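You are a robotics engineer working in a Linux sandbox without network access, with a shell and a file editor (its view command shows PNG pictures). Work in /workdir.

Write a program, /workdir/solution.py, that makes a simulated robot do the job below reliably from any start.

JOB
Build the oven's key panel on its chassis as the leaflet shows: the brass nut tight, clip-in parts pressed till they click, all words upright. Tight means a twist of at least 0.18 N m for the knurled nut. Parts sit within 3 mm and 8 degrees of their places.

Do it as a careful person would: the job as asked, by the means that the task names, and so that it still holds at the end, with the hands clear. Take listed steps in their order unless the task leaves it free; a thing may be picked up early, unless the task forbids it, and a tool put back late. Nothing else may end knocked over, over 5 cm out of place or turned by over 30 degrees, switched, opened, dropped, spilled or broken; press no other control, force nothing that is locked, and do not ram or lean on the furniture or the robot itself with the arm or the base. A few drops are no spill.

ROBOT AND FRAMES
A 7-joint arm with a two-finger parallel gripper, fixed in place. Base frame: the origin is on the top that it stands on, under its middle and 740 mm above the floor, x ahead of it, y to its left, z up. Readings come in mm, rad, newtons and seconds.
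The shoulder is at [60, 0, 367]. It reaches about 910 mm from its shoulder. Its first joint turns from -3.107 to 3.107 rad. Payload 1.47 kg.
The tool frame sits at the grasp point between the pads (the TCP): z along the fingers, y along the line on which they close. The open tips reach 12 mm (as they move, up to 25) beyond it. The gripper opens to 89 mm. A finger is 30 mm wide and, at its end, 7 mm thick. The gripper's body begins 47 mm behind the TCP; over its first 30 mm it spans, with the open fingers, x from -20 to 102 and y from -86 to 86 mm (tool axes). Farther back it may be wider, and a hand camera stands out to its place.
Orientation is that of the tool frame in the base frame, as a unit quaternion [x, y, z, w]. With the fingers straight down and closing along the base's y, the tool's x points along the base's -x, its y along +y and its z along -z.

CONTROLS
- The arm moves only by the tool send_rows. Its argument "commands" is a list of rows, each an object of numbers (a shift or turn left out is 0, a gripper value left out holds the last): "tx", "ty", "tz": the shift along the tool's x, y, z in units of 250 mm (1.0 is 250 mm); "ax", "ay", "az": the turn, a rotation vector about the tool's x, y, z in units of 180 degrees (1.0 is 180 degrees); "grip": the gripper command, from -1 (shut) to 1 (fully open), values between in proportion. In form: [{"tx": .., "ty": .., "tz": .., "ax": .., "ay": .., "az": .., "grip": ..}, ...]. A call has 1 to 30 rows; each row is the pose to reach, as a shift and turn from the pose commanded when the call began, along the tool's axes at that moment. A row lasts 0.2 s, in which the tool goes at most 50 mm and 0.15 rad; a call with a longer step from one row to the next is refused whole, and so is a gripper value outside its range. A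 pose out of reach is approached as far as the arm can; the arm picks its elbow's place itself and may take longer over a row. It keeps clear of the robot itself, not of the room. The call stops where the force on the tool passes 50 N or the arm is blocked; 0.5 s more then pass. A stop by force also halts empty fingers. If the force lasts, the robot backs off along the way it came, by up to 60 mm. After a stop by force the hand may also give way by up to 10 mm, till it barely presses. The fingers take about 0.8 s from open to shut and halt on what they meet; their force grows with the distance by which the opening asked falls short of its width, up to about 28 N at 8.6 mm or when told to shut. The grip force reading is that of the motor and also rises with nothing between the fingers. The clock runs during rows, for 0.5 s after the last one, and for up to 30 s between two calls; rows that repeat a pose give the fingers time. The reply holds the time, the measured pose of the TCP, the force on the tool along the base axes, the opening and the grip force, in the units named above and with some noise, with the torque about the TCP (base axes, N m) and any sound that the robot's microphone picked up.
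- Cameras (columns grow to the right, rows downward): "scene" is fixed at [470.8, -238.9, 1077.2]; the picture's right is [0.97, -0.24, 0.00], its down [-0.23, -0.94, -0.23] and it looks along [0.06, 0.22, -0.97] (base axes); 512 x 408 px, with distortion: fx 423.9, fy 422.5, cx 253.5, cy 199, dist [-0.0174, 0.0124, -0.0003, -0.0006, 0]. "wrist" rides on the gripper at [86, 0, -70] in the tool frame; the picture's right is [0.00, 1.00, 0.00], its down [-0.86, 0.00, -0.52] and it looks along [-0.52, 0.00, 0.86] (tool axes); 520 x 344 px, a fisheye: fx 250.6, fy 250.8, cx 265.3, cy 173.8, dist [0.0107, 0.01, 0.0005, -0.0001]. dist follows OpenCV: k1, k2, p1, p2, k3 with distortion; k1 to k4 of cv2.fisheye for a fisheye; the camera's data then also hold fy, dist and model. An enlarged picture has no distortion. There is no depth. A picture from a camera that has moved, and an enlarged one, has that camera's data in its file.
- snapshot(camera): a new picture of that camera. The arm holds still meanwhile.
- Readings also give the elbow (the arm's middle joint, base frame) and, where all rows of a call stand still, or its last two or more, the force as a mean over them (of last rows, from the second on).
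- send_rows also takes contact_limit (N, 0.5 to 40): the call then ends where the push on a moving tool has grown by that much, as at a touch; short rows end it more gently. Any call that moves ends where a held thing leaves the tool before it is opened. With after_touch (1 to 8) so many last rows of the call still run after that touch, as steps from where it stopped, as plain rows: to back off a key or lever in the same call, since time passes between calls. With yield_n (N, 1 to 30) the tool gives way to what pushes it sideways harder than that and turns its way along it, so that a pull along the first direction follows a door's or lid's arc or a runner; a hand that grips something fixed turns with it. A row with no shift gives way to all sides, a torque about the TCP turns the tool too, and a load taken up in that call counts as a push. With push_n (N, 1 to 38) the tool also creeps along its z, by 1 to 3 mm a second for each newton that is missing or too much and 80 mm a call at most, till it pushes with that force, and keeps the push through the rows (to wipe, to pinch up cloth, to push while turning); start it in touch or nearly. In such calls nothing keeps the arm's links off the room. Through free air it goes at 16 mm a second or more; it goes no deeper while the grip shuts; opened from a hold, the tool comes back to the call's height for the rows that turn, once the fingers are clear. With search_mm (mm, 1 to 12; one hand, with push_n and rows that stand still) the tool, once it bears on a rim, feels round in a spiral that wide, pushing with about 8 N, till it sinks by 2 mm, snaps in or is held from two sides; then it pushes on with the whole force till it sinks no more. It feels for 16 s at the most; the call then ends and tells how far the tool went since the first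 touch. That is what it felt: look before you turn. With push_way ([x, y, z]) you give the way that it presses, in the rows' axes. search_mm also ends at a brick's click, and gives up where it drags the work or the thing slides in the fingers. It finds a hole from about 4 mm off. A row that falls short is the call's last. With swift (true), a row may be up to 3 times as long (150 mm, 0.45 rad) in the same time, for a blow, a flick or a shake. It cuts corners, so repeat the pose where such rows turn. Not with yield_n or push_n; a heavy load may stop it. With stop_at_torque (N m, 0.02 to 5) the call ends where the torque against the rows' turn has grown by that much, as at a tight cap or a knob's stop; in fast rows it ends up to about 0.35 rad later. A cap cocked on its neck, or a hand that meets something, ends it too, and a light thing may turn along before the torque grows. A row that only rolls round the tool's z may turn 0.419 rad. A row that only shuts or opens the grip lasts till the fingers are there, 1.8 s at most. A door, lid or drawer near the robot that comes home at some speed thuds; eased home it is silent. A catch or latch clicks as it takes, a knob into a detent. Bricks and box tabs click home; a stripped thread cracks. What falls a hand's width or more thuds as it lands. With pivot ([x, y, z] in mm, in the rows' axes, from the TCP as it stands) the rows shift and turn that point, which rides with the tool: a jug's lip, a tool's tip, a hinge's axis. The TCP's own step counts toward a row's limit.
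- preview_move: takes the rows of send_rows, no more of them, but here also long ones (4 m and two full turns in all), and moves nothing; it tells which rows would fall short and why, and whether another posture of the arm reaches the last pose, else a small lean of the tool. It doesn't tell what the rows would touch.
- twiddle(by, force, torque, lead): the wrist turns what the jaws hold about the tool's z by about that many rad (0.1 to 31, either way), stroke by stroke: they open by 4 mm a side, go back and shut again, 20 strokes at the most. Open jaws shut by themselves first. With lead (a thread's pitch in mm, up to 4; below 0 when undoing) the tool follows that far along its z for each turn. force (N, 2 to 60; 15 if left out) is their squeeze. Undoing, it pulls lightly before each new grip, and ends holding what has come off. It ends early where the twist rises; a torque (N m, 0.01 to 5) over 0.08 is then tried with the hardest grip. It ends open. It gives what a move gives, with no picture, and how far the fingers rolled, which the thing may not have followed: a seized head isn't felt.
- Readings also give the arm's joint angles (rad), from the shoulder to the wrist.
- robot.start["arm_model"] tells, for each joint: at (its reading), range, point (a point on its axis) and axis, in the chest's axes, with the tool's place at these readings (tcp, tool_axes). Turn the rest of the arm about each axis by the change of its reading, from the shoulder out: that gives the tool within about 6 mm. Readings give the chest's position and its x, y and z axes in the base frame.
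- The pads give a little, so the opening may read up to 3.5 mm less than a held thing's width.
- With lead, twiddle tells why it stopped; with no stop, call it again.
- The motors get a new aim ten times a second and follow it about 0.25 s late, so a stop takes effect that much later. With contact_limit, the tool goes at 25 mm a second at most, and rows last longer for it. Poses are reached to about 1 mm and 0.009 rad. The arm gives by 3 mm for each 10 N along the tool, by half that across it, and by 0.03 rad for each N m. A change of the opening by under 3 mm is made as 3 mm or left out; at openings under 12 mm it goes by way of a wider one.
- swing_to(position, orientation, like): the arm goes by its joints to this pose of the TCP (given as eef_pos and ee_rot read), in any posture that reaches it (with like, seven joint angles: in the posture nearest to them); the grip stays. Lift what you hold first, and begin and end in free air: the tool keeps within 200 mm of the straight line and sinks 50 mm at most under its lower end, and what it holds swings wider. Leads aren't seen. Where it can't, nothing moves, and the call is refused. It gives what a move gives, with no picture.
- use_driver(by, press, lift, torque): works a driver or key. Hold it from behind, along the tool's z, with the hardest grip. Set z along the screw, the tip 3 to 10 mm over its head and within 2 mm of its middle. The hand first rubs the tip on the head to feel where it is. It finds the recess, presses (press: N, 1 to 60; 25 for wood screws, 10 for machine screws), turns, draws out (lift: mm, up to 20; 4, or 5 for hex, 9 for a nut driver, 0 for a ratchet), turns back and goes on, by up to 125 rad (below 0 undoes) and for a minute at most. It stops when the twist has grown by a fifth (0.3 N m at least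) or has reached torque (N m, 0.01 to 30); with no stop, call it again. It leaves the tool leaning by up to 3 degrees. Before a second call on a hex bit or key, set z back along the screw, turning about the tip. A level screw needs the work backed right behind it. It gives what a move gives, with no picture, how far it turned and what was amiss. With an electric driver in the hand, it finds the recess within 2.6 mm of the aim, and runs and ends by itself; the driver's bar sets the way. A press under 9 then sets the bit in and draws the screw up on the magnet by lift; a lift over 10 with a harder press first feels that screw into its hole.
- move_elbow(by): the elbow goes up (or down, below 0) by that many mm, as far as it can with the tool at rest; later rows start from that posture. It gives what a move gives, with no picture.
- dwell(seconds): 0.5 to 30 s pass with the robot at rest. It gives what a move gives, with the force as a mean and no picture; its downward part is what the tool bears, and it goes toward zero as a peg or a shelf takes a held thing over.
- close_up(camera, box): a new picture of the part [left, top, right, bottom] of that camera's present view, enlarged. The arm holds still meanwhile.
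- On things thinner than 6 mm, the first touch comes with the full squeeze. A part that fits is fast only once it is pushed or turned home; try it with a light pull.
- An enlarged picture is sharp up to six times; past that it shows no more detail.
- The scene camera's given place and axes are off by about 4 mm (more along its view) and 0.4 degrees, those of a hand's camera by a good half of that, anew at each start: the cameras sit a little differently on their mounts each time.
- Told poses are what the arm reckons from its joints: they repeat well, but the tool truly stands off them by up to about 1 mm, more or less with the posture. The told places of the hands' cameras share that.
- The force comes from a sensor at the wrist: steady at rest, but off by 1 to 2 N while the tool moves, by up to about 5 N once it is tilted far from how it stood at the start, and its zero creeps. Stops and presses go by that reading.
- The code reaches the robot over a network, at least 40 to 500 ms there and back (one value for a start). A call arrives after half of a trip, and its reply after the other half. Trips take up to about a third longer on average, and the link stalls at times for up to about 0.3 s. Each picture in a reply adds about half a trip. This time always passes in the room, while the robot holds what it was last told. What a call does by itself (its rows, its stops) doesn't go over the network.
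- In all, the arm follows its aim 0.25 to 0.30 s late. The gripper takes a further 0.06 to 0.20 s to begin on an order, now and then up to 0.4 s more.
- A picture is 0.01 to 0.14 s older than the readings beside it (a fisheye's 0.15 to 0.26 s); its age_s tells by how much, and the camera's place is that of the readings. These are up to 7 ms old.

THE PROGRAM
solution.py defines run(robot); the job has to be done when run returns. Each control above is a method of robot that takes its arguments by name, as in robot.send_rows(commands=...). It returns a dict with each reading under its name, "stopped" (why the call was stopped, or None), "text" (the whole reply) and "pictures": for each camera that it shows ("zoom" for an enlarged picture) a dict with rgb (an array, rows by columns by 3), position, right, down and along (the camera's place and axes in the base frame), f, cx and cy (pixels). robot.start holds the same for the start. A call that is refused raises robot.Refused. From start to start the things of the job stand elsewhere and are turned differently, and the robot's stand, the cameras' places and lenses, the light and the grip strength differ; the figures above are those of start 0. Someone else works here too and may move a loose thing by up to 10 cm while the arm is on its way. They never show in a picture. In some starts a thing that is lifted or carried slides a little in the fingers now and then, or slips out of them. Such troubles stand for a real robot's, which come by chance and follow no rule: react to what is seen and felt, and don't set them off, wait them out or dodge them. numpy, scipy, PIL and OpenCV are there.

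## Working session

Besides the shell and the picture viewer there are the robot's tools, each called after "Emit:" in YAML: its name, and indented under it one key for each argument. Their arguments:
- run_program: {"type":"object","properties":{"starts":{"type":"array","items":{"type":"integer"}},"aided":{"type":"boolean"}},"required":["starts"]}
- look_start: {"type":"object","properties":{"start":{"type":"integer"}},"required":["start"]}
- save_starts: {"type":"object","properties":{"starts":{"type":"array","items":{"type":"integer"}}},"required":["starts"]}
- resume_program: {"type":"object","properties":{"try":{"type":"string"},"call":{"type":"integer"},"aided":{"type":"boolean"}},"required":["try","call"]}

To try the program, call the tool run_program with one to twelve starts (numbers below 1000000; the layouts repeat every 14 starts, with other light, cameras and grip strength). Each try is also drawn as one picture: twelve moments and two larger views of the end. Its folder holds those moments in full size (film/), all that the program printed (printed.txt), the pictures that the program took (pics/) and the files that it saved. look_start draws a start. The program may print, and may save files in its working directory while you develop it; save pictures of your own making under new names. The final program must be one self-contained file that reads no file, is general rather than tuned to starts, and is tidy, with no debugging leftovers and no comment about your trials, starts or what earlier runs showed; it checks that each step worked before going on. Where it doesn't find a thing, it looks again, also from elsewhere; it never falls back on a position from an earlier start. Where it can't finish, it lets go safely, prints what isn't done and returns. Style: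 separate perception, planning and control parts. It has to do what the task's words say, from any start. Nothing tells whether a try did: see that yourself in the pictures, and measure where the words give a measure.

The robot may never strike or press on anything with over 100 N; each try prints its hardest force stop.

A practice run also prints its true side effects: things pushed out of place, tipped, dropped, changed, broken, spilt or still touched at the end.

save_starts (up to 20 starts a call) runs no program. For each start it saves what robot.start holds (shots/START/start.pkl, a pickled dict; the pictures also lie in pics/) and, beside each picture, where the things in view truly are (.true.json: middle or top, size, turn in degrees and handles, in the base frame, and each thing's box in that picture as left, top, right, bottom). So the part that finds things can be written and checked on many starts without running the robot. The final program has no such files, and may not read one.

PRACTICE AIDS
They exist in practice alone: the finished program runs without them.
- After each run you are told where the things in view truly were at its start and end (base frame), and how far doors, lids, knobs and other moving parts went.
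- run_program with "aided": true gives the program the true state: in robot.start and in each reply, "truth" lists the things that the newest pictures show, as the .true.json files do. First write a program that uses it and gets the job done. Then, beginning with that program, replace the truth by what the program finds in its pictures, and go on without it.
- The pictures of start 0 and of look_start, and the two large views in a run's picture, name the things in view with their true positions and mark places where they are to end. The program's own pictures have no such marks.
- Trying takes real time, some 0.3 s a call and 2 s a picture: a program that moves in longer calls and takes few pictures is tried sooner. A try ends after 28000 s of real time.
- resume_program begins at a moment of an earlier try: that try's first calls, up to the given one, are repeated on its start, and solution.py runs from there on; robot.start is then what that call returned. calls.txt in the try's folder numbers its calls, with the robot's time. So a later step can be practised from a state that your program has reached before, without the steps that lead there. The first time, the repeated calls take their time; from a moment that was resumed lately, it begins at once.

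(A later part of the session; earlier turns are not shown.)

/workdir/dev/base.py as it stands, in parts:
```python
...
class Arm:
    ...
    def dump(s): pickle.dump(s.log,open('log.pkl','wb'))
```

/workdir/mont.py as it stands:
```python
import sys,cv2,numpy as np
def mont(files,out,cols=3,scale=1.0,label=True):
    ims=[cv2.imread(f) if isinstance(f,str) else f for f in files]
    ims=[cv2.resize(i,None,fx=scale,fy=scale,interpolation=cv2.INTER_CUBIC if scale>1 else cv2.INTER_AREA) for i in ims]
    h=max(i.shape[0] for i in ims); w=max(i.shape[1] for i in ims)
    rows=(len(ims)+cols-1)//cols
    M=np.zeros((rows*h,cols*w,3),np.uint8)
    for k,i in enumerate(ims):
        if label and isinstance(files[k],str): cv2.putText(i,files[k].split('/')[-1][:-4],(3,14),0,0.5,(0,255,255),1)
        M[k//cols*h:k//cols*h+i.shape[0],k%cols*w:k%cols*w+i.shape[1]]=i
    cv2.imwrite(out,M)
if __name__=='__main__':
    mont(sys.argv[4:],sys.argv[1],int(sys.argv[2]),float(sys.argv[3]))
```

```bash
cd /workdir; python3 - <<'EOF'
import pickle,numpy as np
from scipy.spatial.transform import Rotation as R
np.set_printoptions(precision=2,suppress=True,linewidth=170)
M=R.from_euler('ZXY',[90,-31.14,0],degrees=True)
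L=pickle.load(open('runs/006_start4/log.pkl','rb'))+pickle.load(open('runs/009_start4/log.pkl','rb'))[10:]
for e in L:
    pic=e['pic']; C=R.from_matrix(np.c_[pic['right'],pic['down'],pic['along']]); Rt=C*M.inv()
    tcp=pic['position']-Rt.apply([85.7,0,-70.95])
    print(e['tag'],e['cp'],np.array(e['p'])-e['cp'],tcp-e['cp'],'d',tcp-e['p'],np.degrees((Rt*R.from_quat(e['q']).inv()).as_rotvec()),np.degrees((Rt*R.from_quat(e['cq']).inv()).as_rotvec()))
EOF
```

```text
w [460.   0. 130.] [ 0.2  0.3 -0.1] [-0.06  0.43 -0.21] d [-0.26  0.13 -0.11] [ 0.03 -0.11 -0.06] [ 0.15 -0.11  0.17]
ch|0|95 [448. 103. 100.] [ 0.2  0.  -0.1] [-0.41  0.2  -0.13] d [-0.61  0.2  -0.03] [ 0.08 -0.1  -0.08] [-0.04  0.01  0.04]
ch|0|35 [448.  43. 100.] [-0.3  0.  -0.1] [-0.22  0.09 -0.12] d [ 0.08  0.09 -0.02] [ 0.07 -0.1   0.03] [-0.05  0.02  0.03]
ch|0|-30 [448. -22. 100.] [-0.2  0.2 -0.2] [-0.4   0.28 -0.05] d [-0.2   0.08  0.15] [ 0.01 -0.12 -0.03] [-0.1 -0.   0.2]
ch|0|-90 [448. -82. 100.] [ 0.2  0.  -0.2] [-0.61  0.15 -0.23] d [-0.81  0.15 -0.03] [-0.   -0.1  -0.02] [-0.12  0.01  0.21]
ch|-90|95 [503. 123. 100.] [0.2 0.  0.3] [-0.05  0.34  0.22] d [-0.25  0.34 -0.08] [0.04 0.   0.02] [0.12 0.08 0.1 ]
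ch|-90|35 [503.  63. 100.] [ 0.1 -0.1  0.1] [-0.13 -0.26  0.02] d [-0.23 -0.16 -0.08] [ 0.03 -0.01 -0.07] [0.11 0.07 0.09]
ch|-90|-30 [503.  -2. 100.] [-0.1  0.2 -0.1] [-0.07  0.42 -0.1 ] d [ 0.03  0.22 -0.  ] [ 0.02 -0.01 -0.05] [0.1  0.07 0.12]
ch|-90|-90 [503. -62. 100.] [0.2 0.1 0.2] [0.15 0.42 0.1 ] d [-0.05  0.32 -0.1 ] [ 0.02  0.01 -0.06] [0.1  0.09 0.1 ]
ch|90|95 [503.  83. 100.] [ 0.4 -0.1  0.3] [ 0.26 -0.01  0.1 ] d [-0.14  0.09 -0.2 ] [0.07 0.   0.  ] [-0.17  0.09 -0.16]
ch|90|35 [503.  23. 100.] [-0.3  0.   0.1] [-0.47  0.07  0.02] d [-0.17  0.07 -0.08] [ 0.06  0.   -0.01] [-0.18  0.08 -0.18]
ch|90|-30 [503. -42. 100.] [-0.2  0.   0. ] [-0.31  0.24 -0.18] d [-0.11  0.24 -0.18] [ 0.03 -0.01  0.08] [-0.05  0.07 -0.09]
ch|90|-90 [ 503. -102.  100.] [ 0.  -0.1 -0.1] [-0.37  0.15 -0.09] d [-0.37  0.25  0.01] [ 0.04 -0.02  0.1 ] [-0.04  0.06 -0.06]
ch|170|95 [557.16  93.45 100.  ] [0.34 0.35 0.2 ] [0.02 0.58 0.09] d [-0.32  0.23 -0.11] [ 0.07 -0.06  0.02] [-0.03  0.18  0.03]
ch|170|35 [557.16  33.45 100.  ] [-0.46 -0.35 -0.2 ] [-0.7  -0.04 -0.03] d [-0.24  0.31  0.17] [ 0.06 -0.05  0.  ] [-0.03  0.19  0.02]
ch|170|-30 [557.16 -31.55 100.  ] [-0.06 -0.65 -0.1 ] [-0.3  -0.38 -0.02] d [-0.24  0.27  0.08] [ 0.06 -0.05 -0.02] [-0.04  0.19  0.  ]
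ch|170|-90 [557.16 -91.55 100.  ] [-0.46  0.35  0.  ] [-0.39  0.18 -0.12] d [ 0.08 -0.17 -0.12] [ 0.06 -0.05  0.03] [-0.04  0.19  0.04]
low|0|95 [548. 103.  92.] [-0.1  0.   0.1] [-0.68 -0.01  0.04] d [-0.58 -0.01 -0.06] [ 0.01 -0.1   0.01] [ 0.01 -0.15  0.01]
low|0|35 [548.  43.  92.] [-0.4  0.9  0. ] [-1.08  1.26  0.12] d [-0.68  0.36  0.12] [ 0.03 -0.12  0.03] [ 0.03 -0.16  0.03]
low|0|-10 [513.  -2.  92.] [-0.1  0.3 -0.2] [-0.57  0.48 -0.39] d [-0.47  0.18 -0.19] [ 0.04 -0.12  0.02] [ 0.04 -0.16  0.02]
low|0|-30 [548. -22.  92.] [-0.1  0.4 -0.1] [-0.58  0.56 -0.07] d [-0.48  0.16  0.03] [ 0.05 -0.11  0.04] [ 0.05 -0.15  0.04]
low|0|-70 [548. -62.  92.] [ 0.   0.8 -0.1] [-0.68  0.83  0.04] d [-0.68  0.03  0.14] [ 0.03 -0.1   0.05] [ 0.03 -0.15  0.05]
low|0|-100 [548. -92.  92.] [-0.3  0.4 -0.1] [-0.78  0.27 -0.16] d [-0.48 -0.13 -0.06] [ 0.02 -0.1   0.02] [ 0.02 -0.15  0.02]
low|-90|95 [503.  58.  92.] [-0.2  0.3  0.1] [-0.61  0.86  0.16] d [-0.41  0.56  0.06] [-0.02 -0.    0.02] [-0.19 -0.21  0.22]
low|-90|35 [503.  -2.  92.] [0.2 0.3 0. ] [-0.03  0.89  0.14] d [-0.23  0.59  0.14] [ 0.06 -0.05  0.05] [ 0.07  0.14 -0.07]
low|-90|-10 [468. -47.  92.] [ 0.1  0.3 -0.3] [-0.28  0.79 -0.16] d [-0.38  0.49  0.14] [ 0.06 -0.05  0.07] [ 0.07  0.14 -0.05]
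low|-90|-30 [503. -67.  92.] [ 0.   0.4 -0.2] [-0.14  0.99  0.14] d [-0.14  0.59  0.34] [ 0.08 -0.03 -0.02] [ 0.07  0.15 -0.07]
low|-90|-70 [ 503. -107.   92.] [ 0.1  0.5 -0.1] [-0.63  0.98  0.02] d [-0.73  0.48  0.12] [ 0.05 -0.05  0.05] [ 0.05  0.15 -0.07]
low|-90|-100 [ 503. -137.   92.] [-0.1  0.3  0.1] [-0.53  0.69  0.25] d [-0.43  0.39  0.15] [ 0.07 -0.05  0.05] [ 0.07  0.15 -0.08]
static2 [440.  46. 100.] [ 0.3 -0.1 -0.1] [ 0.    0.19 -0.18] d [-0.3   0.29 -0.08] [ 0.05 -0.08 -0.08] [ 0.16 -0.08  0.14]
static2 [440.  46. 100.] [ 0.3 -0.1 -0.1] [ 0.    0.19 -0.18] d [-0.3   0.29 -0.08] [ 0.05 -0.08 -0.08] [ 0.16 -0.08  0.14]
step [440.3  46.  100. ] [ 0.  -0.1 -0.1] [-0.3   0.19 -0.18] d [-0.3   0.29 -0.08] [ 0.05 -0.08 -0.08] [ 0.16 -0.08  0.14]
step [440.6  46.  100. ] [-0.3 -0.1 -0.1] [-0.6   0.18 -0.18] d [-0.3   0.28 -0.08] [ 0.05 -0.08 -0.08] [ 0.16 -0.08  0.15]
step [440.6  46.3 100. ] [-0.3 -0.4 -0.1] [-0.6  -0.12 -0.18] d [-0.3   0.28 -0.08] [ 0.05 -0.08 -0.08] [ 0.17 -0.08  0.15]
step [440.6  46.6 100. ] [-0.3 -0.6 -0.1] [-0.6  -0.32 -0.18] d [-0.3   0.28 -0.08] [ 0.05 -0.08 -0.08] [ 0.16 -0.08  0.15]
step [440.6  46.6  99.7] [-0.3 -0.6  0.2] [-0.6  -0.31  0.12] d [-0.3   0.29 -0.08] [ 0.05 -0.08 -0.08] [ 0.16 -0.08  0.14]
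step [439.6  46.6  99.7] [0.6 0.3 0.2] [0.21 0.53 0.12] d [-0.39  0.23 -0.08] [ 0.01 -0.09 -0.08] [ 0.12 -0.09  0.15]
step [439.6  45.6  99.7] [0.3 0.1 0.3] [-0.1   0.24  0.12] d [-0.4   0.14 -0.18] [ 0.01 -0.08 -0.08] [ 0.13 -0.08  0.15]
step [439.6  45.6  89.7] [ 0.  -0.2  0.1] [-0.33  0.15 -0.04] d [-0.33  0.35 -0.14] [ 0.03 -0.06 -0.08] [ 0.14 -0.06  0.15]
step [439.6  45.6  99.7] [0.2 0.  0. ] [-0.23  0.31 -0.04] d [-0.43  0.31 -0.04] [ 0.05 -0.06 -0.1 ] [ 0.16 -0.06  0.13]
```

```bash
cd /workdir; mkdir -p src; cat > src/00_head.py <<'EOF'
"""Builds the microwave oven key panel on its chassis, in the order of the leaflet.

Lengths are in mm, angles in rad unless a name says otherwise, poses are 4x4 matrices.
The file has five parts: geometry, product data, perception, planning and control.
"""
import itertools
import re
from dataclasses import dataclass, field

import cv2
import numpy as np
from scipy import ndimage
from scipy.optimize import least_squares, linear_sum_assignment
from scipy.spatial.transform import Rotation

EOF
cat > src/10_geometry.py <<'EOF'

# =============================================================================
# Geometry
# =============================================================================

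UP = np.array([0.0, 0.0, 1.0])


def unit(v):
    v = np.asarray(v, float)
    return v / np.maximum(np.linalg.norm(v, axis=-1, keepdims=True), 1e-12)


def wrap(angle, period=2 * np.pi):
    return (angle + period / 2) % period - period / 2


def pose(position=(0, 0, 0), turn=(0, 0, 0)):
    """Pose from a position and a rotation vector."""
    T = np.eye(4)
    T[:3, :3] = cv2.Rodrigues(np.array(turn, float))[0]
    T[:3, 3] = position
    return T


def flat_pose(x, y, z=0.0, yaw=0.0):
    return pose((x, y, z), (0, 0, yaw))


def inverse(T):
    out = np.eye(4)
    out[:3, :3] = T[:3, :3].T
    out[:3, 3] = -T[:3, :3].T @ T[:3, 3]
    return out


def apply(T, points):
    return np.asarray(points, float) @ T[:3, :3].T + T[:3, 3]


def shifted(T, by):
    out = T.copy()
    out[:3, 3] += by
    return out


def turn_of(T):
    return Rotation.from_matrix(T[:3, :3]).as_rotvec()


def yaw_of(T):
    return np.arctan2(T[1, 0], T[0, 0])


def heading(yaw):
    return np.array([np.cos(yaw), np.sin(yaw), 0.0])


def tool_pose(position, yaw, pitch=0.0, roll=0.0):
    """Fingers down with the camera side towards yaw; a positive pitch swings the tips that way."""
    return flat_pose(*position, yaw) @ pose(turn=(np.pi + roll, 0, 0)) @ pose(turn=(0, pitch, 0))


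class Shape:
    """A thing as the camera sees it: short pieces of its edges, round walls, and solids that hide them."""

    def __init__(self):
        self.pieces, self.walls, self.blocks, self.posts = [], [], [], []

    def edge(self, a, b, face1, face2, bevel=0.0, weight=1.0, tone=0, step=4.0):
        """A straight convex edge between two faces; tone is +1 for a light thing on a dark ground."""
        a, b = np.array(a, float), np.array(b, float)
        length = np.linalg.norm(b - a)
        count = max(1, int(round(length / step)))
        for share in (np.arange(count) + 0.5) / count:
            middle = (a + b) / 2 + (b - a) * (share - 0.5) * (1 - min(2.0 / length, 0.4))
            self.pieces.append(np.r_[middle, (b - a) / length, face1, face2, 0.4 * length / count, bevel, weight, tone])
        return self

    def rim(self, size, z, up, at=(0, 0), inward=False, **look):
        """The four edges of a rectangle at height z; up is +1 on a top face, -1 on a bottom face."""
        half, centre = np.array(size) / 2, np.r_[at, z]
        for axis, side in itertools.product((0, 1), (-1, 1)):
            out, along = np.eye(3)[axis] * side, np.eye(3)[1 - axis] * half[1 - axis]
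            middle = centre + out * half[axis]
            self.edge(middle - along, middle + along, UP * up, -out if inward else out, **look)
        return self

    def block(self, size, z0, z1, at=(0, 0)):
        half = np.array(size) / 2
        self.blocks.append(np.r_[np.array(at) - half, z0, np.array(at) + half, z1])
        return self

    def box(self, size, z0, z1, at=(0, 0), solid=True, **look):
        self.rim(size, z1, 1, at, **look).rim(size, z0, -1, at, **look)
        if z1 - z0 > 3.5:
            for sx, sy in itertools.product((-1, 1), (-1, 1)):
                corner = np.array(at) + np.array(size) * (sx, sy) / 2
                self.edge(np.r_[corner, z0], np.r_[corner, z1], (sx, 0, 0), (0, sy, 0), **look)
        return self.block(size, z0, z1, at) if solid else self

    def collar(self, outer, inner, z0, z1, at=(0, 0), **look):
        """A rectangular wall round an opening."""
        self.box(outer, z0, z1, at, solid=False, **look)
        self.rim(inner, z1, 1, at, True, **look).rim(inner, z0, -1, at, True, **look)
        for axis, side in itertools.product((0, 1), (-1, 1)):
            size, shift = list(outer), np.zeros(2)
            size[axis] = (outer[axis] - inner[axis]) / 2
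            shift[axis] = side * (outer[axis] + inner[axis]) / 4
            self.block(size, z0, z1, np.array(at) + shift)
        return self

    def circle(self, radius, z, face1, face2, at=(0, 0), bevel=0.0, weight=1.0, tone=0, count=24):
        """A round edge between two faces whose normals are given as (outward, upward)."""
        for angle in np.arange(count) * 2 * np.pi / count:
            out = heading(angle)
            faces = [unit(out * face[0] + UP * face[1]) for face in (face1, face2)]
            self.pieces.append(np.r_[np.r_[at, z] + out * radius, np.cross(UP, out), faces[0], faces[1],
                                     min(2.4 / count, 0.1) * radius, bevel, weight, tone])
        return self

    def turned(self, profile, at=(0, 0), **look):
        """A turned body; its profile of (radius, z) runs from the underside over the outside to the top."""
        profile = np.array(profile, float)
        steps = np.diff(profile, axis=0)
        faces = unit(np.c_[steps[:, 1], -steps[:, 0]])
        for (radius, z), face1, face2 in zip(profile[1:-1], faces[:-1], faces[1:]):
            if face1[0] * face2[1] - face1[1] * face2[0] > 0.05:
                self.circle(radius, z, face1, face2, at, **look)
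        for (r0, z0), (r1, z1) in zip(profile[:-1], profile[1:]):
            if abs(r1 - r0) < 1e-6 and z1 - z0 > 2:
                self.posts.append(np.r_[at, r0, z0, z1])
                self.walls.append(np.r_[at, r0, z0, z1, look.get("weight", 1.0), look.get("tone", 0)])
        return self

    def add(self, other, at=(0, 0, 0), edges=True):
        """Take in another shape, shifted; without its edges it only hides things."""
        at = np.array(at, float)
        if edges:
            self.pieces += [np.r_[p[:3] + at, p[3:]] for p in other.pieces]
            self.walls += [w + np.r_[at[:2], 0, at[2], at[2], 0, 0] for w in other.walls]
        self.blocks += [b + np.r_[at, at] for b in other.blocks]
        self.posts += [p + np.r_[at[:2], 0, at[2], at[2]] for p in other.posts]
        return self

    def hides(self, points, eye, margin=-0.15):
        """Which points a solid, grown by margin, hides from the eye."""
        hidden = np.zeros(len(points), bool)
        ray = eye - points
        ray = np.where(np.abs(ray) < 1e-9, 1e-9, ray)
        if self.blocks:
            blocks = np.array(self.blocks)
            t0 = (blocks[None, :, :3] - margin - points[:, None]) / ray[:, None]
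            t1 = (blocks[None, :, 3:] + margin - points[:, None]) / ray[:, None]
            enter, leave = np.minimum(t0, t1).max(2), np.maximum(t0, t1).min(2)
            hidden |= ((enter < leave) & (leave > 0) & (enter < 1)).any(1)
        for x, y, radius, z0, z1 in self.posts:
            t0, t1 = (z0 - margin - points[:, 2]) / ray[:, 2], (z1 + margin - points[:, 2]) / ray[:, 2]
            first, last = np.maximum(np.minimum(t0, t1), 0), np.minimum(np.maximum(t0, t1), 1)
            offset = points[:, :2] - (x, y)
            nearest = np.clip(-(offset * ray[:, :2]).sum(1) / (ray[:, :2] ** 2).sum(1), first, last)
            hidden |= (first < last) & (np.linalg.norm(offset + ray[:, :2] * nearest[:, None], axis=1) < radius + margin)
        return hidden

    def seen_from(self, eye, cull=True):
        """The edge pieces as seen from the eye (in the shape's frame); hidden ones get no weight or are left out."""
        rows = list(self.pieces)
        for x, y, radius, z0, z1, weight, tone in self.walls:
            towards = np.arctan2(eye[1] - y, eye[0] - x)
            spread = np.arccos(min(radius / max(np.hypot(eye[0] - x, eye[1] - y), 1e-6), 1.0))
            count = max(1, int(round((z1 - z0) / 3)))
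            for side, k in itertools.product((-1, 1), range(count)):
                out = heading(towards + side * spread)
                along = np.cross(UP, out)
                rows.append(np.r_[np.r_[x, y, z0 + (z1 - z0) * (k + 0.5) / count] + out * radius, UP, unit(out + along),
                                  unit(out - along), 0.4 * (z1 - z0) / count, 0.0, weight * (spread > 0.9), tone])
        rows = np.array(rows)
        points, tangent, face1, face2 = (rows[:, k:k + 3] for k in (0, 3, 6, 9))
        half, bevel, weight, tone = rows[:, 12:].T
        view = unit(eye - points)
        facing = np.c_[(face1 * view).sum(1), (face2 * view).sum(1)]
        outline = facing.min(1) < 0.0
        out = unit(np.cross(tangent, view))
        out *= np.where(((face1 + face2) * out).sum(1) < 0, -1.0, 1.0)[:, None]
        weight = weight * np.where(outline, 1.0, np.where(facing.min(1) < 0.15, 0.5, 0.3))
        weight = weight * (facing.max(1) > 0.15) * (np.abs((tangent * view).sum(1)) < 0.93)
        weight = weight * ~self.hides(points, eye)
        points = points + bevel[:, None] * (np.where(outline[:, None], out, unit(face1 + face2)) - face1 - face2)
        edges = Edges(points, tangent * half[:, None], out, weight, tone * outline, outline)
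        return edges.pick(weight > 0) if cull else edges


@dataclass
class Edges:
    points: np.ndarray
    span: np.ndarray
    out: np.ndarray
    weight: np.ndarray
    tone: np.ndarray
    outline: np.ndarray

    def pick(self, which):
        return Edges(*(values[which] for values in vars(self).values()))

EOF
cat > src/30_view.py <<'EOF'

# =============================================================================
# Perception: pictures and the fitting of shapes to them
# =============================================================================

class View:
    """A picture with its camera's pose in the base frame."""

    def __init__(self, picture, correction=np.eye(4)):
        self.rgb = np.asarray(picture["rgb"], np.float32)
        self.told = np.eye(4)
        self.told[:3, :3] = Rotation.from_matrix(np.c_[picture["right"], picture["down"], picture["along"]]).as_matrix()
        self.told[:3, 3] = picture["position"]
        self.pose = self.told @ correction
        self.focal = np.array([picture["f"], picture.get("fy", picture["f"])], float)
        self.centre = np.array([picture["cx"], picture["cy"]], float)
        self.model, self.dist = picture.get("model"), picture.get("dist")
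        self.size = np.array(self.rgb.shape[1::-1])
        self.shade = np.sqrt(self.rgb + 12.0)

    def pixels(self, points):
        """Pixels of points given in the camera's frame."""
        xy, depth = points[..., :2], points[..., 2:]
        if self.model == "fisheye":
            radius = np.maximum(np.linalg.norm(xy, axis=-1, keepdims=True), 1e-9)
            angle = np.arctan2(radius, depth)
            xy = xy / radius * angle * (1 + sum(k * angle ** (2 * i + 2) for i, k in enumerate(self.dist)))
        else:
            xy = xy / np.maximum(depth, 1e-3)
            if self.model == "radial":
                square = np.minimum((xy ** 2).sum(-1, keepdims=True), 1.0)
                xy = xy * (1 + self.dist[0] * square + self.dist[1] * square ** 2)
        return xy * self.focal + self.centre

    def project(self, points):
        return self.pixels(apply(inverse(self.pose), points))

    def shows(self, pixels, border=4):
        return ((pixels > border) & (pixels < self.size - 1 - border)).all(-1)

    def sample(self, pixels, image=None):
        image = self.rgb if image is None else image
        grid = np.asarray(pixels, np.float32).reshape(-1, pixels.shape[-2], 2)
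        values = cv2.remap(image, grid, None, cv2.INTER_LINEAR, borderMode=cv2.BORDER_REPLICATE)
        return values.reshape(pixels.shape[:-1] + image.shape[2:])

    def edge_pixels(self, edges, in_camera):
        """Middles, half spans and outward normals of edge pieces in the picture."""
        middle = self.pixels(apply(in_camera, edges.points))
        span = self.pixels(apply(in_camera, edges.points + edges.span)) - middle
        normal = unit(span[:, ::-1] * (1, -1))
        outward = self.pixels(apply(in_camera, edges.points + 0.3 * edges.out)) - middle
        return middle, span, normal * np.where((normal * outward).sum(1) < 0, -1.0, 1.0)[:, None]


class Matches:
    """For each edge piece, the few steps in colour that the picture shows across it."""

    def __init__(self, view, edges, in_camera, reach):
        self.view, self.edges = view, edges
        self.middle, span, self.normal = view.edge_pixels(edges, in_camera)
        across = np.arange(-np.ceil(reach) - 3, np.ceil(reach) + 3.1, 0.5)
        grid = (self.middle[:, None, None] + np.linspace(-1, 1, 7)[None, :, None, None] * span[:, None, None]
                + across[None, None, :, None] * self.normal[:, None, None])
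        slope = ndimage.gaussian_filter1d(view.sample(grid, view.shade).mean(1), 1.8, axis=1, order=1) * 2
        strength = np.linalg.norm(slope, axis=2)
        strength *= slope.sum(2) * edges.tone[:, None] <= 0
        before, here, after = strength[:, :-2], strength[:, 1:-1], strength[:, 2:]
        peak = (here > before) & (here >= after) & (np.abs(across[1:-1]) <= reach)
        place = across[1:-1] + 0.25 * (after - before) / np.maximum(2 * here - before - after, 1e-6)
        best = np.argsort(-here * peak, axis=1)[:, :3]
        self.offset = np.take_along_axis(place, best, 1)
        self.strength = np.take_along_axis(here * peak, best, 1)
        self.inside = view.shows(self.middle - span) & view.shows(self.middle + span)

    def misses(self, in_camera, points=None):
        """How far each piece lies from where it was sought, along its normal, in pixels."""
        points = self.edges.points if points is None else points
        return ((self.view.pixels(apply(in_camera, points)) - self.middle) * self.normal).sum(1)

    def choose(self, in_camera, spread):
        """The step that goes with each piece at this pose, and the trust in it."""
        gap = self.offset - self.misses(in_camera)[:, None]
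        clear = self.strength ** 2 / (self.strength ** 2 + 0.15 ** 2)
        close = 1 / (1 + (gap / spread) ** 2) ** 2
        best = np.argmax(np.sqrt(self.strength) * clear * close, axis=1)[:, None]
        take = lambda values: np.take_along_axis(values, best, 1)[:, 0]
        return take(self.offset), take(clear * close) * self.inside

EOF
cat > dev/lib.py <<'EOF'
import glob,pickle,sys
for f in sorted(glob.glob('/workdir/src/*.py')): exec(compile(open(f).read(),f,'exec'))
np.set_printoptions(precision=2,suppress=True,linewidth=170)
sys.path.insert(0,'/workdir')
from mont import mont
def load(run): return pickle.load(open(glob.glob('/workdir/runs/%s*/log.pkl'%run)[0],'rb'))
def draw(view,edges,in_cam,scale=1,trust=None,im=None):
    if im is None: im=cv2.resize(view.rgb[:,:,::-1].astype('u1'),None,fx=scale,fy=scale,interpolation=cv2.INTER_CUBIC)
    m,s,n=view.edge_pixels(edges,in_cam)
    for k,(a,b) in enumerate(zip(m-s*.6,m+s*.6)):
        if np.abs(a).max()>5000: continue
        c=(0,255,0) if edges.outline[k] else (255,255,0)
        if trust is not None and trust[k]<0.3: c=(0,0,255)
        cv2.line(im,tuple(int(x) for x in ((a+.5)*scale-.5)*16),tuple(int(x) for x in ((b+.5)*scale-.5)*16),c,1,cv2.LINE_AA,4)
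    return im
def bundle(views,build,x0,sig,incam,rounds=((14,8),(10,4),(6,2),(4,1.2),(3,1.0),(3,1.0)),hide=None):
    """x: dict of params. build(x)->Shape; incam(x,i)->pose of shape in camera i"""
    keys=list(x0); v0=np.array([x0[k] for k in keys],float); v=v0.copy(); sg=np.array([sig.get(k,sig.get('*')) for k in keys])
    D=lambda v: dict(zip(keys,v))
    for reach,spread in rounds:
        x=D(v); sh=build(x); ms=[]
        for i,vw in enumerate(views):
            T=incam(x,i); e=sh.seen_from(inverse(T)[:3,3],cull=False); keep=(e.weight>0)&vw.shows(vw.pixels(apply(T,e.points)))
            if hide is not None: keep&=~hide(i,apply(T,e.points))
            ms.append((Matches(vw,e.pick(keep),T,reach),keep))
        def miss(x,sh,only=None):
            out=[]
            for i,(m,keep) in enumerate(ms):
                T=incam(x,i)
                out.append(m.misses(T,None if sh is None else sh.seen_from(inverse(T)[:3,3],cull=False).points[keep]))
            return np.concatenate(out)
        r0=miss(x,None); J=np.zeros((len(r0),len(v)))
        for j,k in enumerate(keys):
            d=v.copy(); d[j]+=1e-3; x1=D(d)
            J[:,j]=(miss(x1,build(x1) if not k.startswith('_') else None)-r0)/1e-3
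        dv=np.zeros(len(v)); off=np.concatenate([m.offset for m,_ in ms]); st=np.concatenate([m.strength for m,_ in ms]); wt=np.concatenate([m.edges.weight*m.inside for m,_ in ms])
        for it in range(8):
            gap=off-(r0+J@dv)[:,None]; clear=st**2/(st**2+.15**2); close=1/(1+(gap/spread)**2)**2
            b=np.argmax(np.sqrt(st)*clear*close,1)[:,None]; tk=lambda a:np.take_along_axis(a,b,1)[:,0]
            w=tk(clear*close)*wt/0.5**2
            H=J.T@(J*w[:,None])+np.diag(1/sg**2); dv=np.linalg.solve(H,J.T@(w*(tk(off)-r0))-(v-v0)/sg**2)
        v=v+dv; g=tk(off)-r0-J@dv
        print('reach',reach,'rms %.2f'%np.sqrt((w*g**2).sum()/w.sum()),'inl %.2f'%((w*.25).sum()/wt.sum()))
    return D(v),dict(zip(keys,np.sqrt(np.diag(np.linalg.inv(H)))))
EOF
cat > dev/m_ch.py <<'EOF'
exec(open('/workdir/dev/lib.py').read())
L=load('006'); L=[e for e in L if e['tag']!='w']; V=[View(e['pic']) for e in L]
def build(x):
    s=Shape(); z=x['z']; c=dict(tone=1,bevel=x['bv']); rb=dict(tone=1,bevel=x['rbv'])
    s.collar((x['d_ox'],x['d_oy']),(x['d_ix'],x['d_iy']),z,z+x['d_h'],(x['d_x'],x['d_y']),**c)
    s.collar((x['s_ox'],x['s_oy']),(x['s_ix'],x['s_iy']),z,z+x['s_h'],(0,x['s_y']),**c)
    for k in (-1,1):
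        s.box((x['rw'],x['dr_l']),z,z+x['rh'],(k*x['dr_x'],x['dr_y']),**rb)
        s.box((x['rw'],x['sr_l']),z,z+x['rh'],(k*x['sr_x'],x['sr_y']),**rb)
        s.box((x['rw'],x['or_l']),z,z+x['orh'],(k*x['or_x'],x['or_y']),**rb)
        s.collar((x['w_ox'],x['w_oy']),(x['w_ix'],x['w_iy']),z,z+x['w_h'],(k*x['w_x'],x['w_y']),bevel=x['bv'])
        s.turned([(0,z),(x['p_r'],z),(x['p_r'],z+x['p_h']-x['p_c']),(x['p_r']-x['p_c'],z+x['p_h']),(0,z+x['p_h'])],(k*x['p_x'],x['p_y']),tone=1,count=12)
    ro,ri,h,c=x['b_ro'],x['b_ri'],z+x['b_h'],x['b_c']
    s.turned([(ri,z),(ro,z),(ro,h-c),(ro-c,h),(ri+c,h),(ri,h-c),(ri,z),(ri+1,z)],(x['b_x'],x['b_y']),tone=1)
    s.posts.pop()
    s.turned([(0,z),(x['u_r'],z),(x['u_r'],z+x['u_h']-x['u_c']),(x['u_r']-x['u_c'],z+x['u_h']),(x['t_r'],z+x['u_h']),(x['t_r'],z+x['t_h']-x['t_c']),(x['t_r']-x['t_c'],z+x['t_h']),(0,z+x['t_h'])],(x['u_x'],x['u_y']),count=16)
    s.box((x['pl_x'],x['pl_y']),x['wd_z'],z,(0,0),bevel=1.0,step=9.1,weight=.5)
    return s
x0=dict(z=27,bv=.4,rbv=.9,d_ox=56.6,d_oy=24.6,d_ix=50.6,d_iy=18.6,d_h=5,d_x=0,d_y=102,s_ox=46.6,s_oy=24.6,s_ix=40.6,s_iy=18.6,s_h=5,s_y=33.7,rw=3,rh=4,dr_l=37,dr_x=37.3,dr_y=102,sr_l=51,sr_x=39.3,sr_y=33.7,or_l=19,orh=4,or_x=23.3,or_y=-115,
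 w_ox=38.6,w_oy=22.6,w_ix=32.6,w_iy=16.6,w_h=6,w_x=25,w_y=-81,p_r=3,p_h=10,p_c=1.2,p_x=13,p_y=-115,b_ro=10.2,b_ri=7.3,b_h=4,b_c=.6,b_x=-33.5,b_y=-14.3,u_r=5,u_h=20,u_c=1,t_r=3,t_h=31,t_c=1.2,u_x=0,u_y=-41,pl_x=92.5,pl_y=262,wd_z=15)
G=dict(_x=499.3,_y=13,_a=0.2,_hx=0,_hy=0,_hz=0,_ha=0,_hb=0,_hc=0)
def camp(x,i):
    T=V[i].told@pose([x['_hx'],x['_hy'],x['_hz']],np.radians([x['_ha'],x['_hb'],x['_hc']]))
    if '_v0x' in x: T=shifted(T,[x['_v%d%s'%(i,k)] for k in 'xyz'])@pose(turn=np.radians([x['_v%d%s'%(i,k)] for k in 'abc']))
    return T
incam=lambda x,i: inverse(camp(x,i))@flat_pose(x['_x'],x['_y'],x.get('_z',0),np.radians(x['_a']))
if __name__=='__main__':
    sh=build(x0)
    g,_=bundle(V,lambda x:sh,dict(G,_z=0),{'*':3,'_ha':.3,'_hb':.3,'_hc':.3},incam,rounds=((25,15),(20,10),(14,6),(10,4)))
    print({k:round(v,2) for k,v in g.items()})
    x0['z']+=g.pop('_z'); x0['wd_z']=x0['z']-12
    x={**x0,**g}; sig={'*':2}
    for i in range(len(V)):
        for k in 'xyz': x['_v%d%s'%(i,k)]=0; sig['_v%d%s'%(i,k)]=.2
        for k in 'abc': x['_v%d%s'%(i,k)]=0; sig['_v%d%s'%(i,k)]=.03
    x,sd=bundle(V,build,x,sig,incam,rounds=((10,4),(8,3),(6,2),(4,1.2),(3,1.0)))
    print({k:round(float(v),2) for k,v in x.items() if not k.startswith('_v')})
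    for i in range(len(V)): print(L[i]['tag'],np.array([x['_v%d%s'%(i,k)] for k in 'xyzabc']))
    pickle.dump(x,open('/workdir/dev/ch.pkl','wb'))
    sh=build(x); mont([draw(V[i],sh.seen_from(inverse(incam(x,i))[:3,3]),incam(x,i)) for i in (0,2,3,7,18,19,21,26)],'/workdir/v/a.png',4,1)
EOF
time python3 dev/m_ch.py
```

```text
reach 25 rms 3.05 inl 0.89
reach 20 rms 2.25 inl 0.88
reach 14 rms 1.65 inl 0.82
reach 10 rms 1.33 inl 0.75
{'_x': np.float64(499.85), '_y': np.float64(13.08), '_a': np.float64(-0.05), '_hx': np.float64(-1.29), '_hy': np.float64(-1.17), '_hz': np.float64(-0.37), '_ha': np.float64(-0.14), '_hb': np.float64(-0.12), '_hc': np.float64(0.21), '_z': np.float64(-2.08)}
reach 10 rms 0.78 inl 0.88
reach 8 rms 0.62 inl 0.87
reach 6 rms 0.49 inl 0.83
reach 4 rms 0.35 inl 0.75
reach 3 rms 0.31 inl 0.73
{'z': 24.6, 'bv': 0.75, 'rbv': 1.06, 'd_ox': 56.72, 'd_oy': 24.71, 'd_ix': 50.47, 'd_iy': 18.45, 'd_h': 4.87, 'd_x': 0.0, 'd_y': 101.7, 's_ox': 46.7, 's_oy': 24.72, 's_ix': 40.45, 's_iy': 18.46, 's_h': 4.89, 's_y': 33.67, 'rw': 3.02, 'rh': 4.85, 'dr_l': 37.25, 'dr_x': 37.21, 'dr_y': 101.69, 'sr_l': 51.25, 'sr_x': 39.22, 'sr_y': 33.67, 'or_l': 19.28, 'orh': 4.88, 'or_x': 23.2, 'or_y': -114.37, 'w_ox': 38.65, 'w_oy': 22.65, 'w_ix': 32.51, 'w_iy': 16.54, 'w_h': 5.97, 'w_x': 25.01, 'w_y': -81.34, 'p_r': 3.05, 'p_h': 9.96, 'p_c': 1.23, 'p_x': 12.5, 'p_y': -114.37, 'b_ro': 10.35, 'b_ri': 7.22, 'b_h': 3.97, 'b_c': 0.92, 'b_x': -34.02, 'b_y': -14.36, 'u_r': 5.0, 'u_h': 18.73, 'u_c': 1.84, 't_r': 2.98, 't_h': 29.5, 't_c': 0.87, 'u_x': -0.02, 'u_y': -40.34, 'pl_x': 95.29, 'pl_y': 264.15, 'wd_z': 12.94, '_x': 499.84, '_y': 13.25, '_a': -0.06, '_hx': -1.55, '_hy': -1.56, '_hz': -0.1, '_ha': -0.21, '_hb': -0.04, '_hc': 0.25}
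ch|0|95 [ 0.11  0.02 -0.07  0.    0.01 -0.01]
ch|0|35 [-0.22  0.19 -0.04 -0.01 -0.01 -0.02]
ch|0|-30 [-0.09 -0.1  -0.15 -0.02  0.02 -0.02]
ch|0|-90 [ 0.09 -0.09 -0.1  -0.   -0.   -0.01]
ch|-90|95 [-0.05 -0.16  0.12  0.02  0.01 -0.  ]
ch|-90|35 [-0.13  0.21  0.17 -0.01  0.02 -0.01]
ch|-90|-30 [-0.22 -0.14  0.12  0.01  0.01  0.01]
ch|-90|-90 [-0.15 -0.13  0.1  -0.    0.02 -0.  ]
ch|90|95 [-0.01  0.02  0.11 -0.03 -0.01 -0.01]
ch|90|35 [ 0.11 -0.05  0.2  -0.01  0.01 -0.02]
ch|90|-30 [-0.13 -0.08  0.13 -0.03  0.01 -0.03]
ch|90|-90 [ 0.02 -0.03  0.1  -0.02 -0.01 -0.01]
ch|170|95 [ 0.05 -0.16 -0.1   0.01 -0.02 -0.  ]
ch|170|35 [ 0.1  -0.09 -0.07  0.   -0.   -0.02]
ch|170|-30 [ 0.    0.05 -0.14 -0.02 -0.    0.  ]
ch|170|-90 [-0.12  0.2   0.02  0.    0.01  0.02]
low|0|95 [ 0.16  0.14  0.08  0.   -0.02 -0.02]
low|0|35 [ 0.19  0.03 -0.06 -0.02  0.    0.02]
low|0|-10 [-0.07 -0.05  0.08 -0.01  0.   -0.  ]
low|0|-30 [ 0.07 -0.2   0.13 -0.02 -0.   -0.01]
low|0|-70 [ 0.01  0.06 -0.15 -0.02 -0.02 -0.02]
low|0|-100 [-0.17  0.07 -0.12 -0.01 -0.03 -0.  ]
low|-90|95 [ 0.25 -0.03  0.13  0.03 -0.    0.  ]
low|-90|35 [-0.03 -0.03 -0.01  0.02 -0.01  0.02]
low|-90|-10 [ 0.08  0.3  -0.07  0.06 -0.01  0.04]
low|-90|-30 [-0.14 -0.09 -0.14  0.04  0.02  0.01]
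low|-90|-70 [ 0.24 -0.1   0.01 -0.    0.    0.04]
low|-90|-100 [ 0.07  0.22 -0.28  0.04 -0.    0.03]
real	1m1.678s
user	1m2.330s
sys	0m0.411s
```

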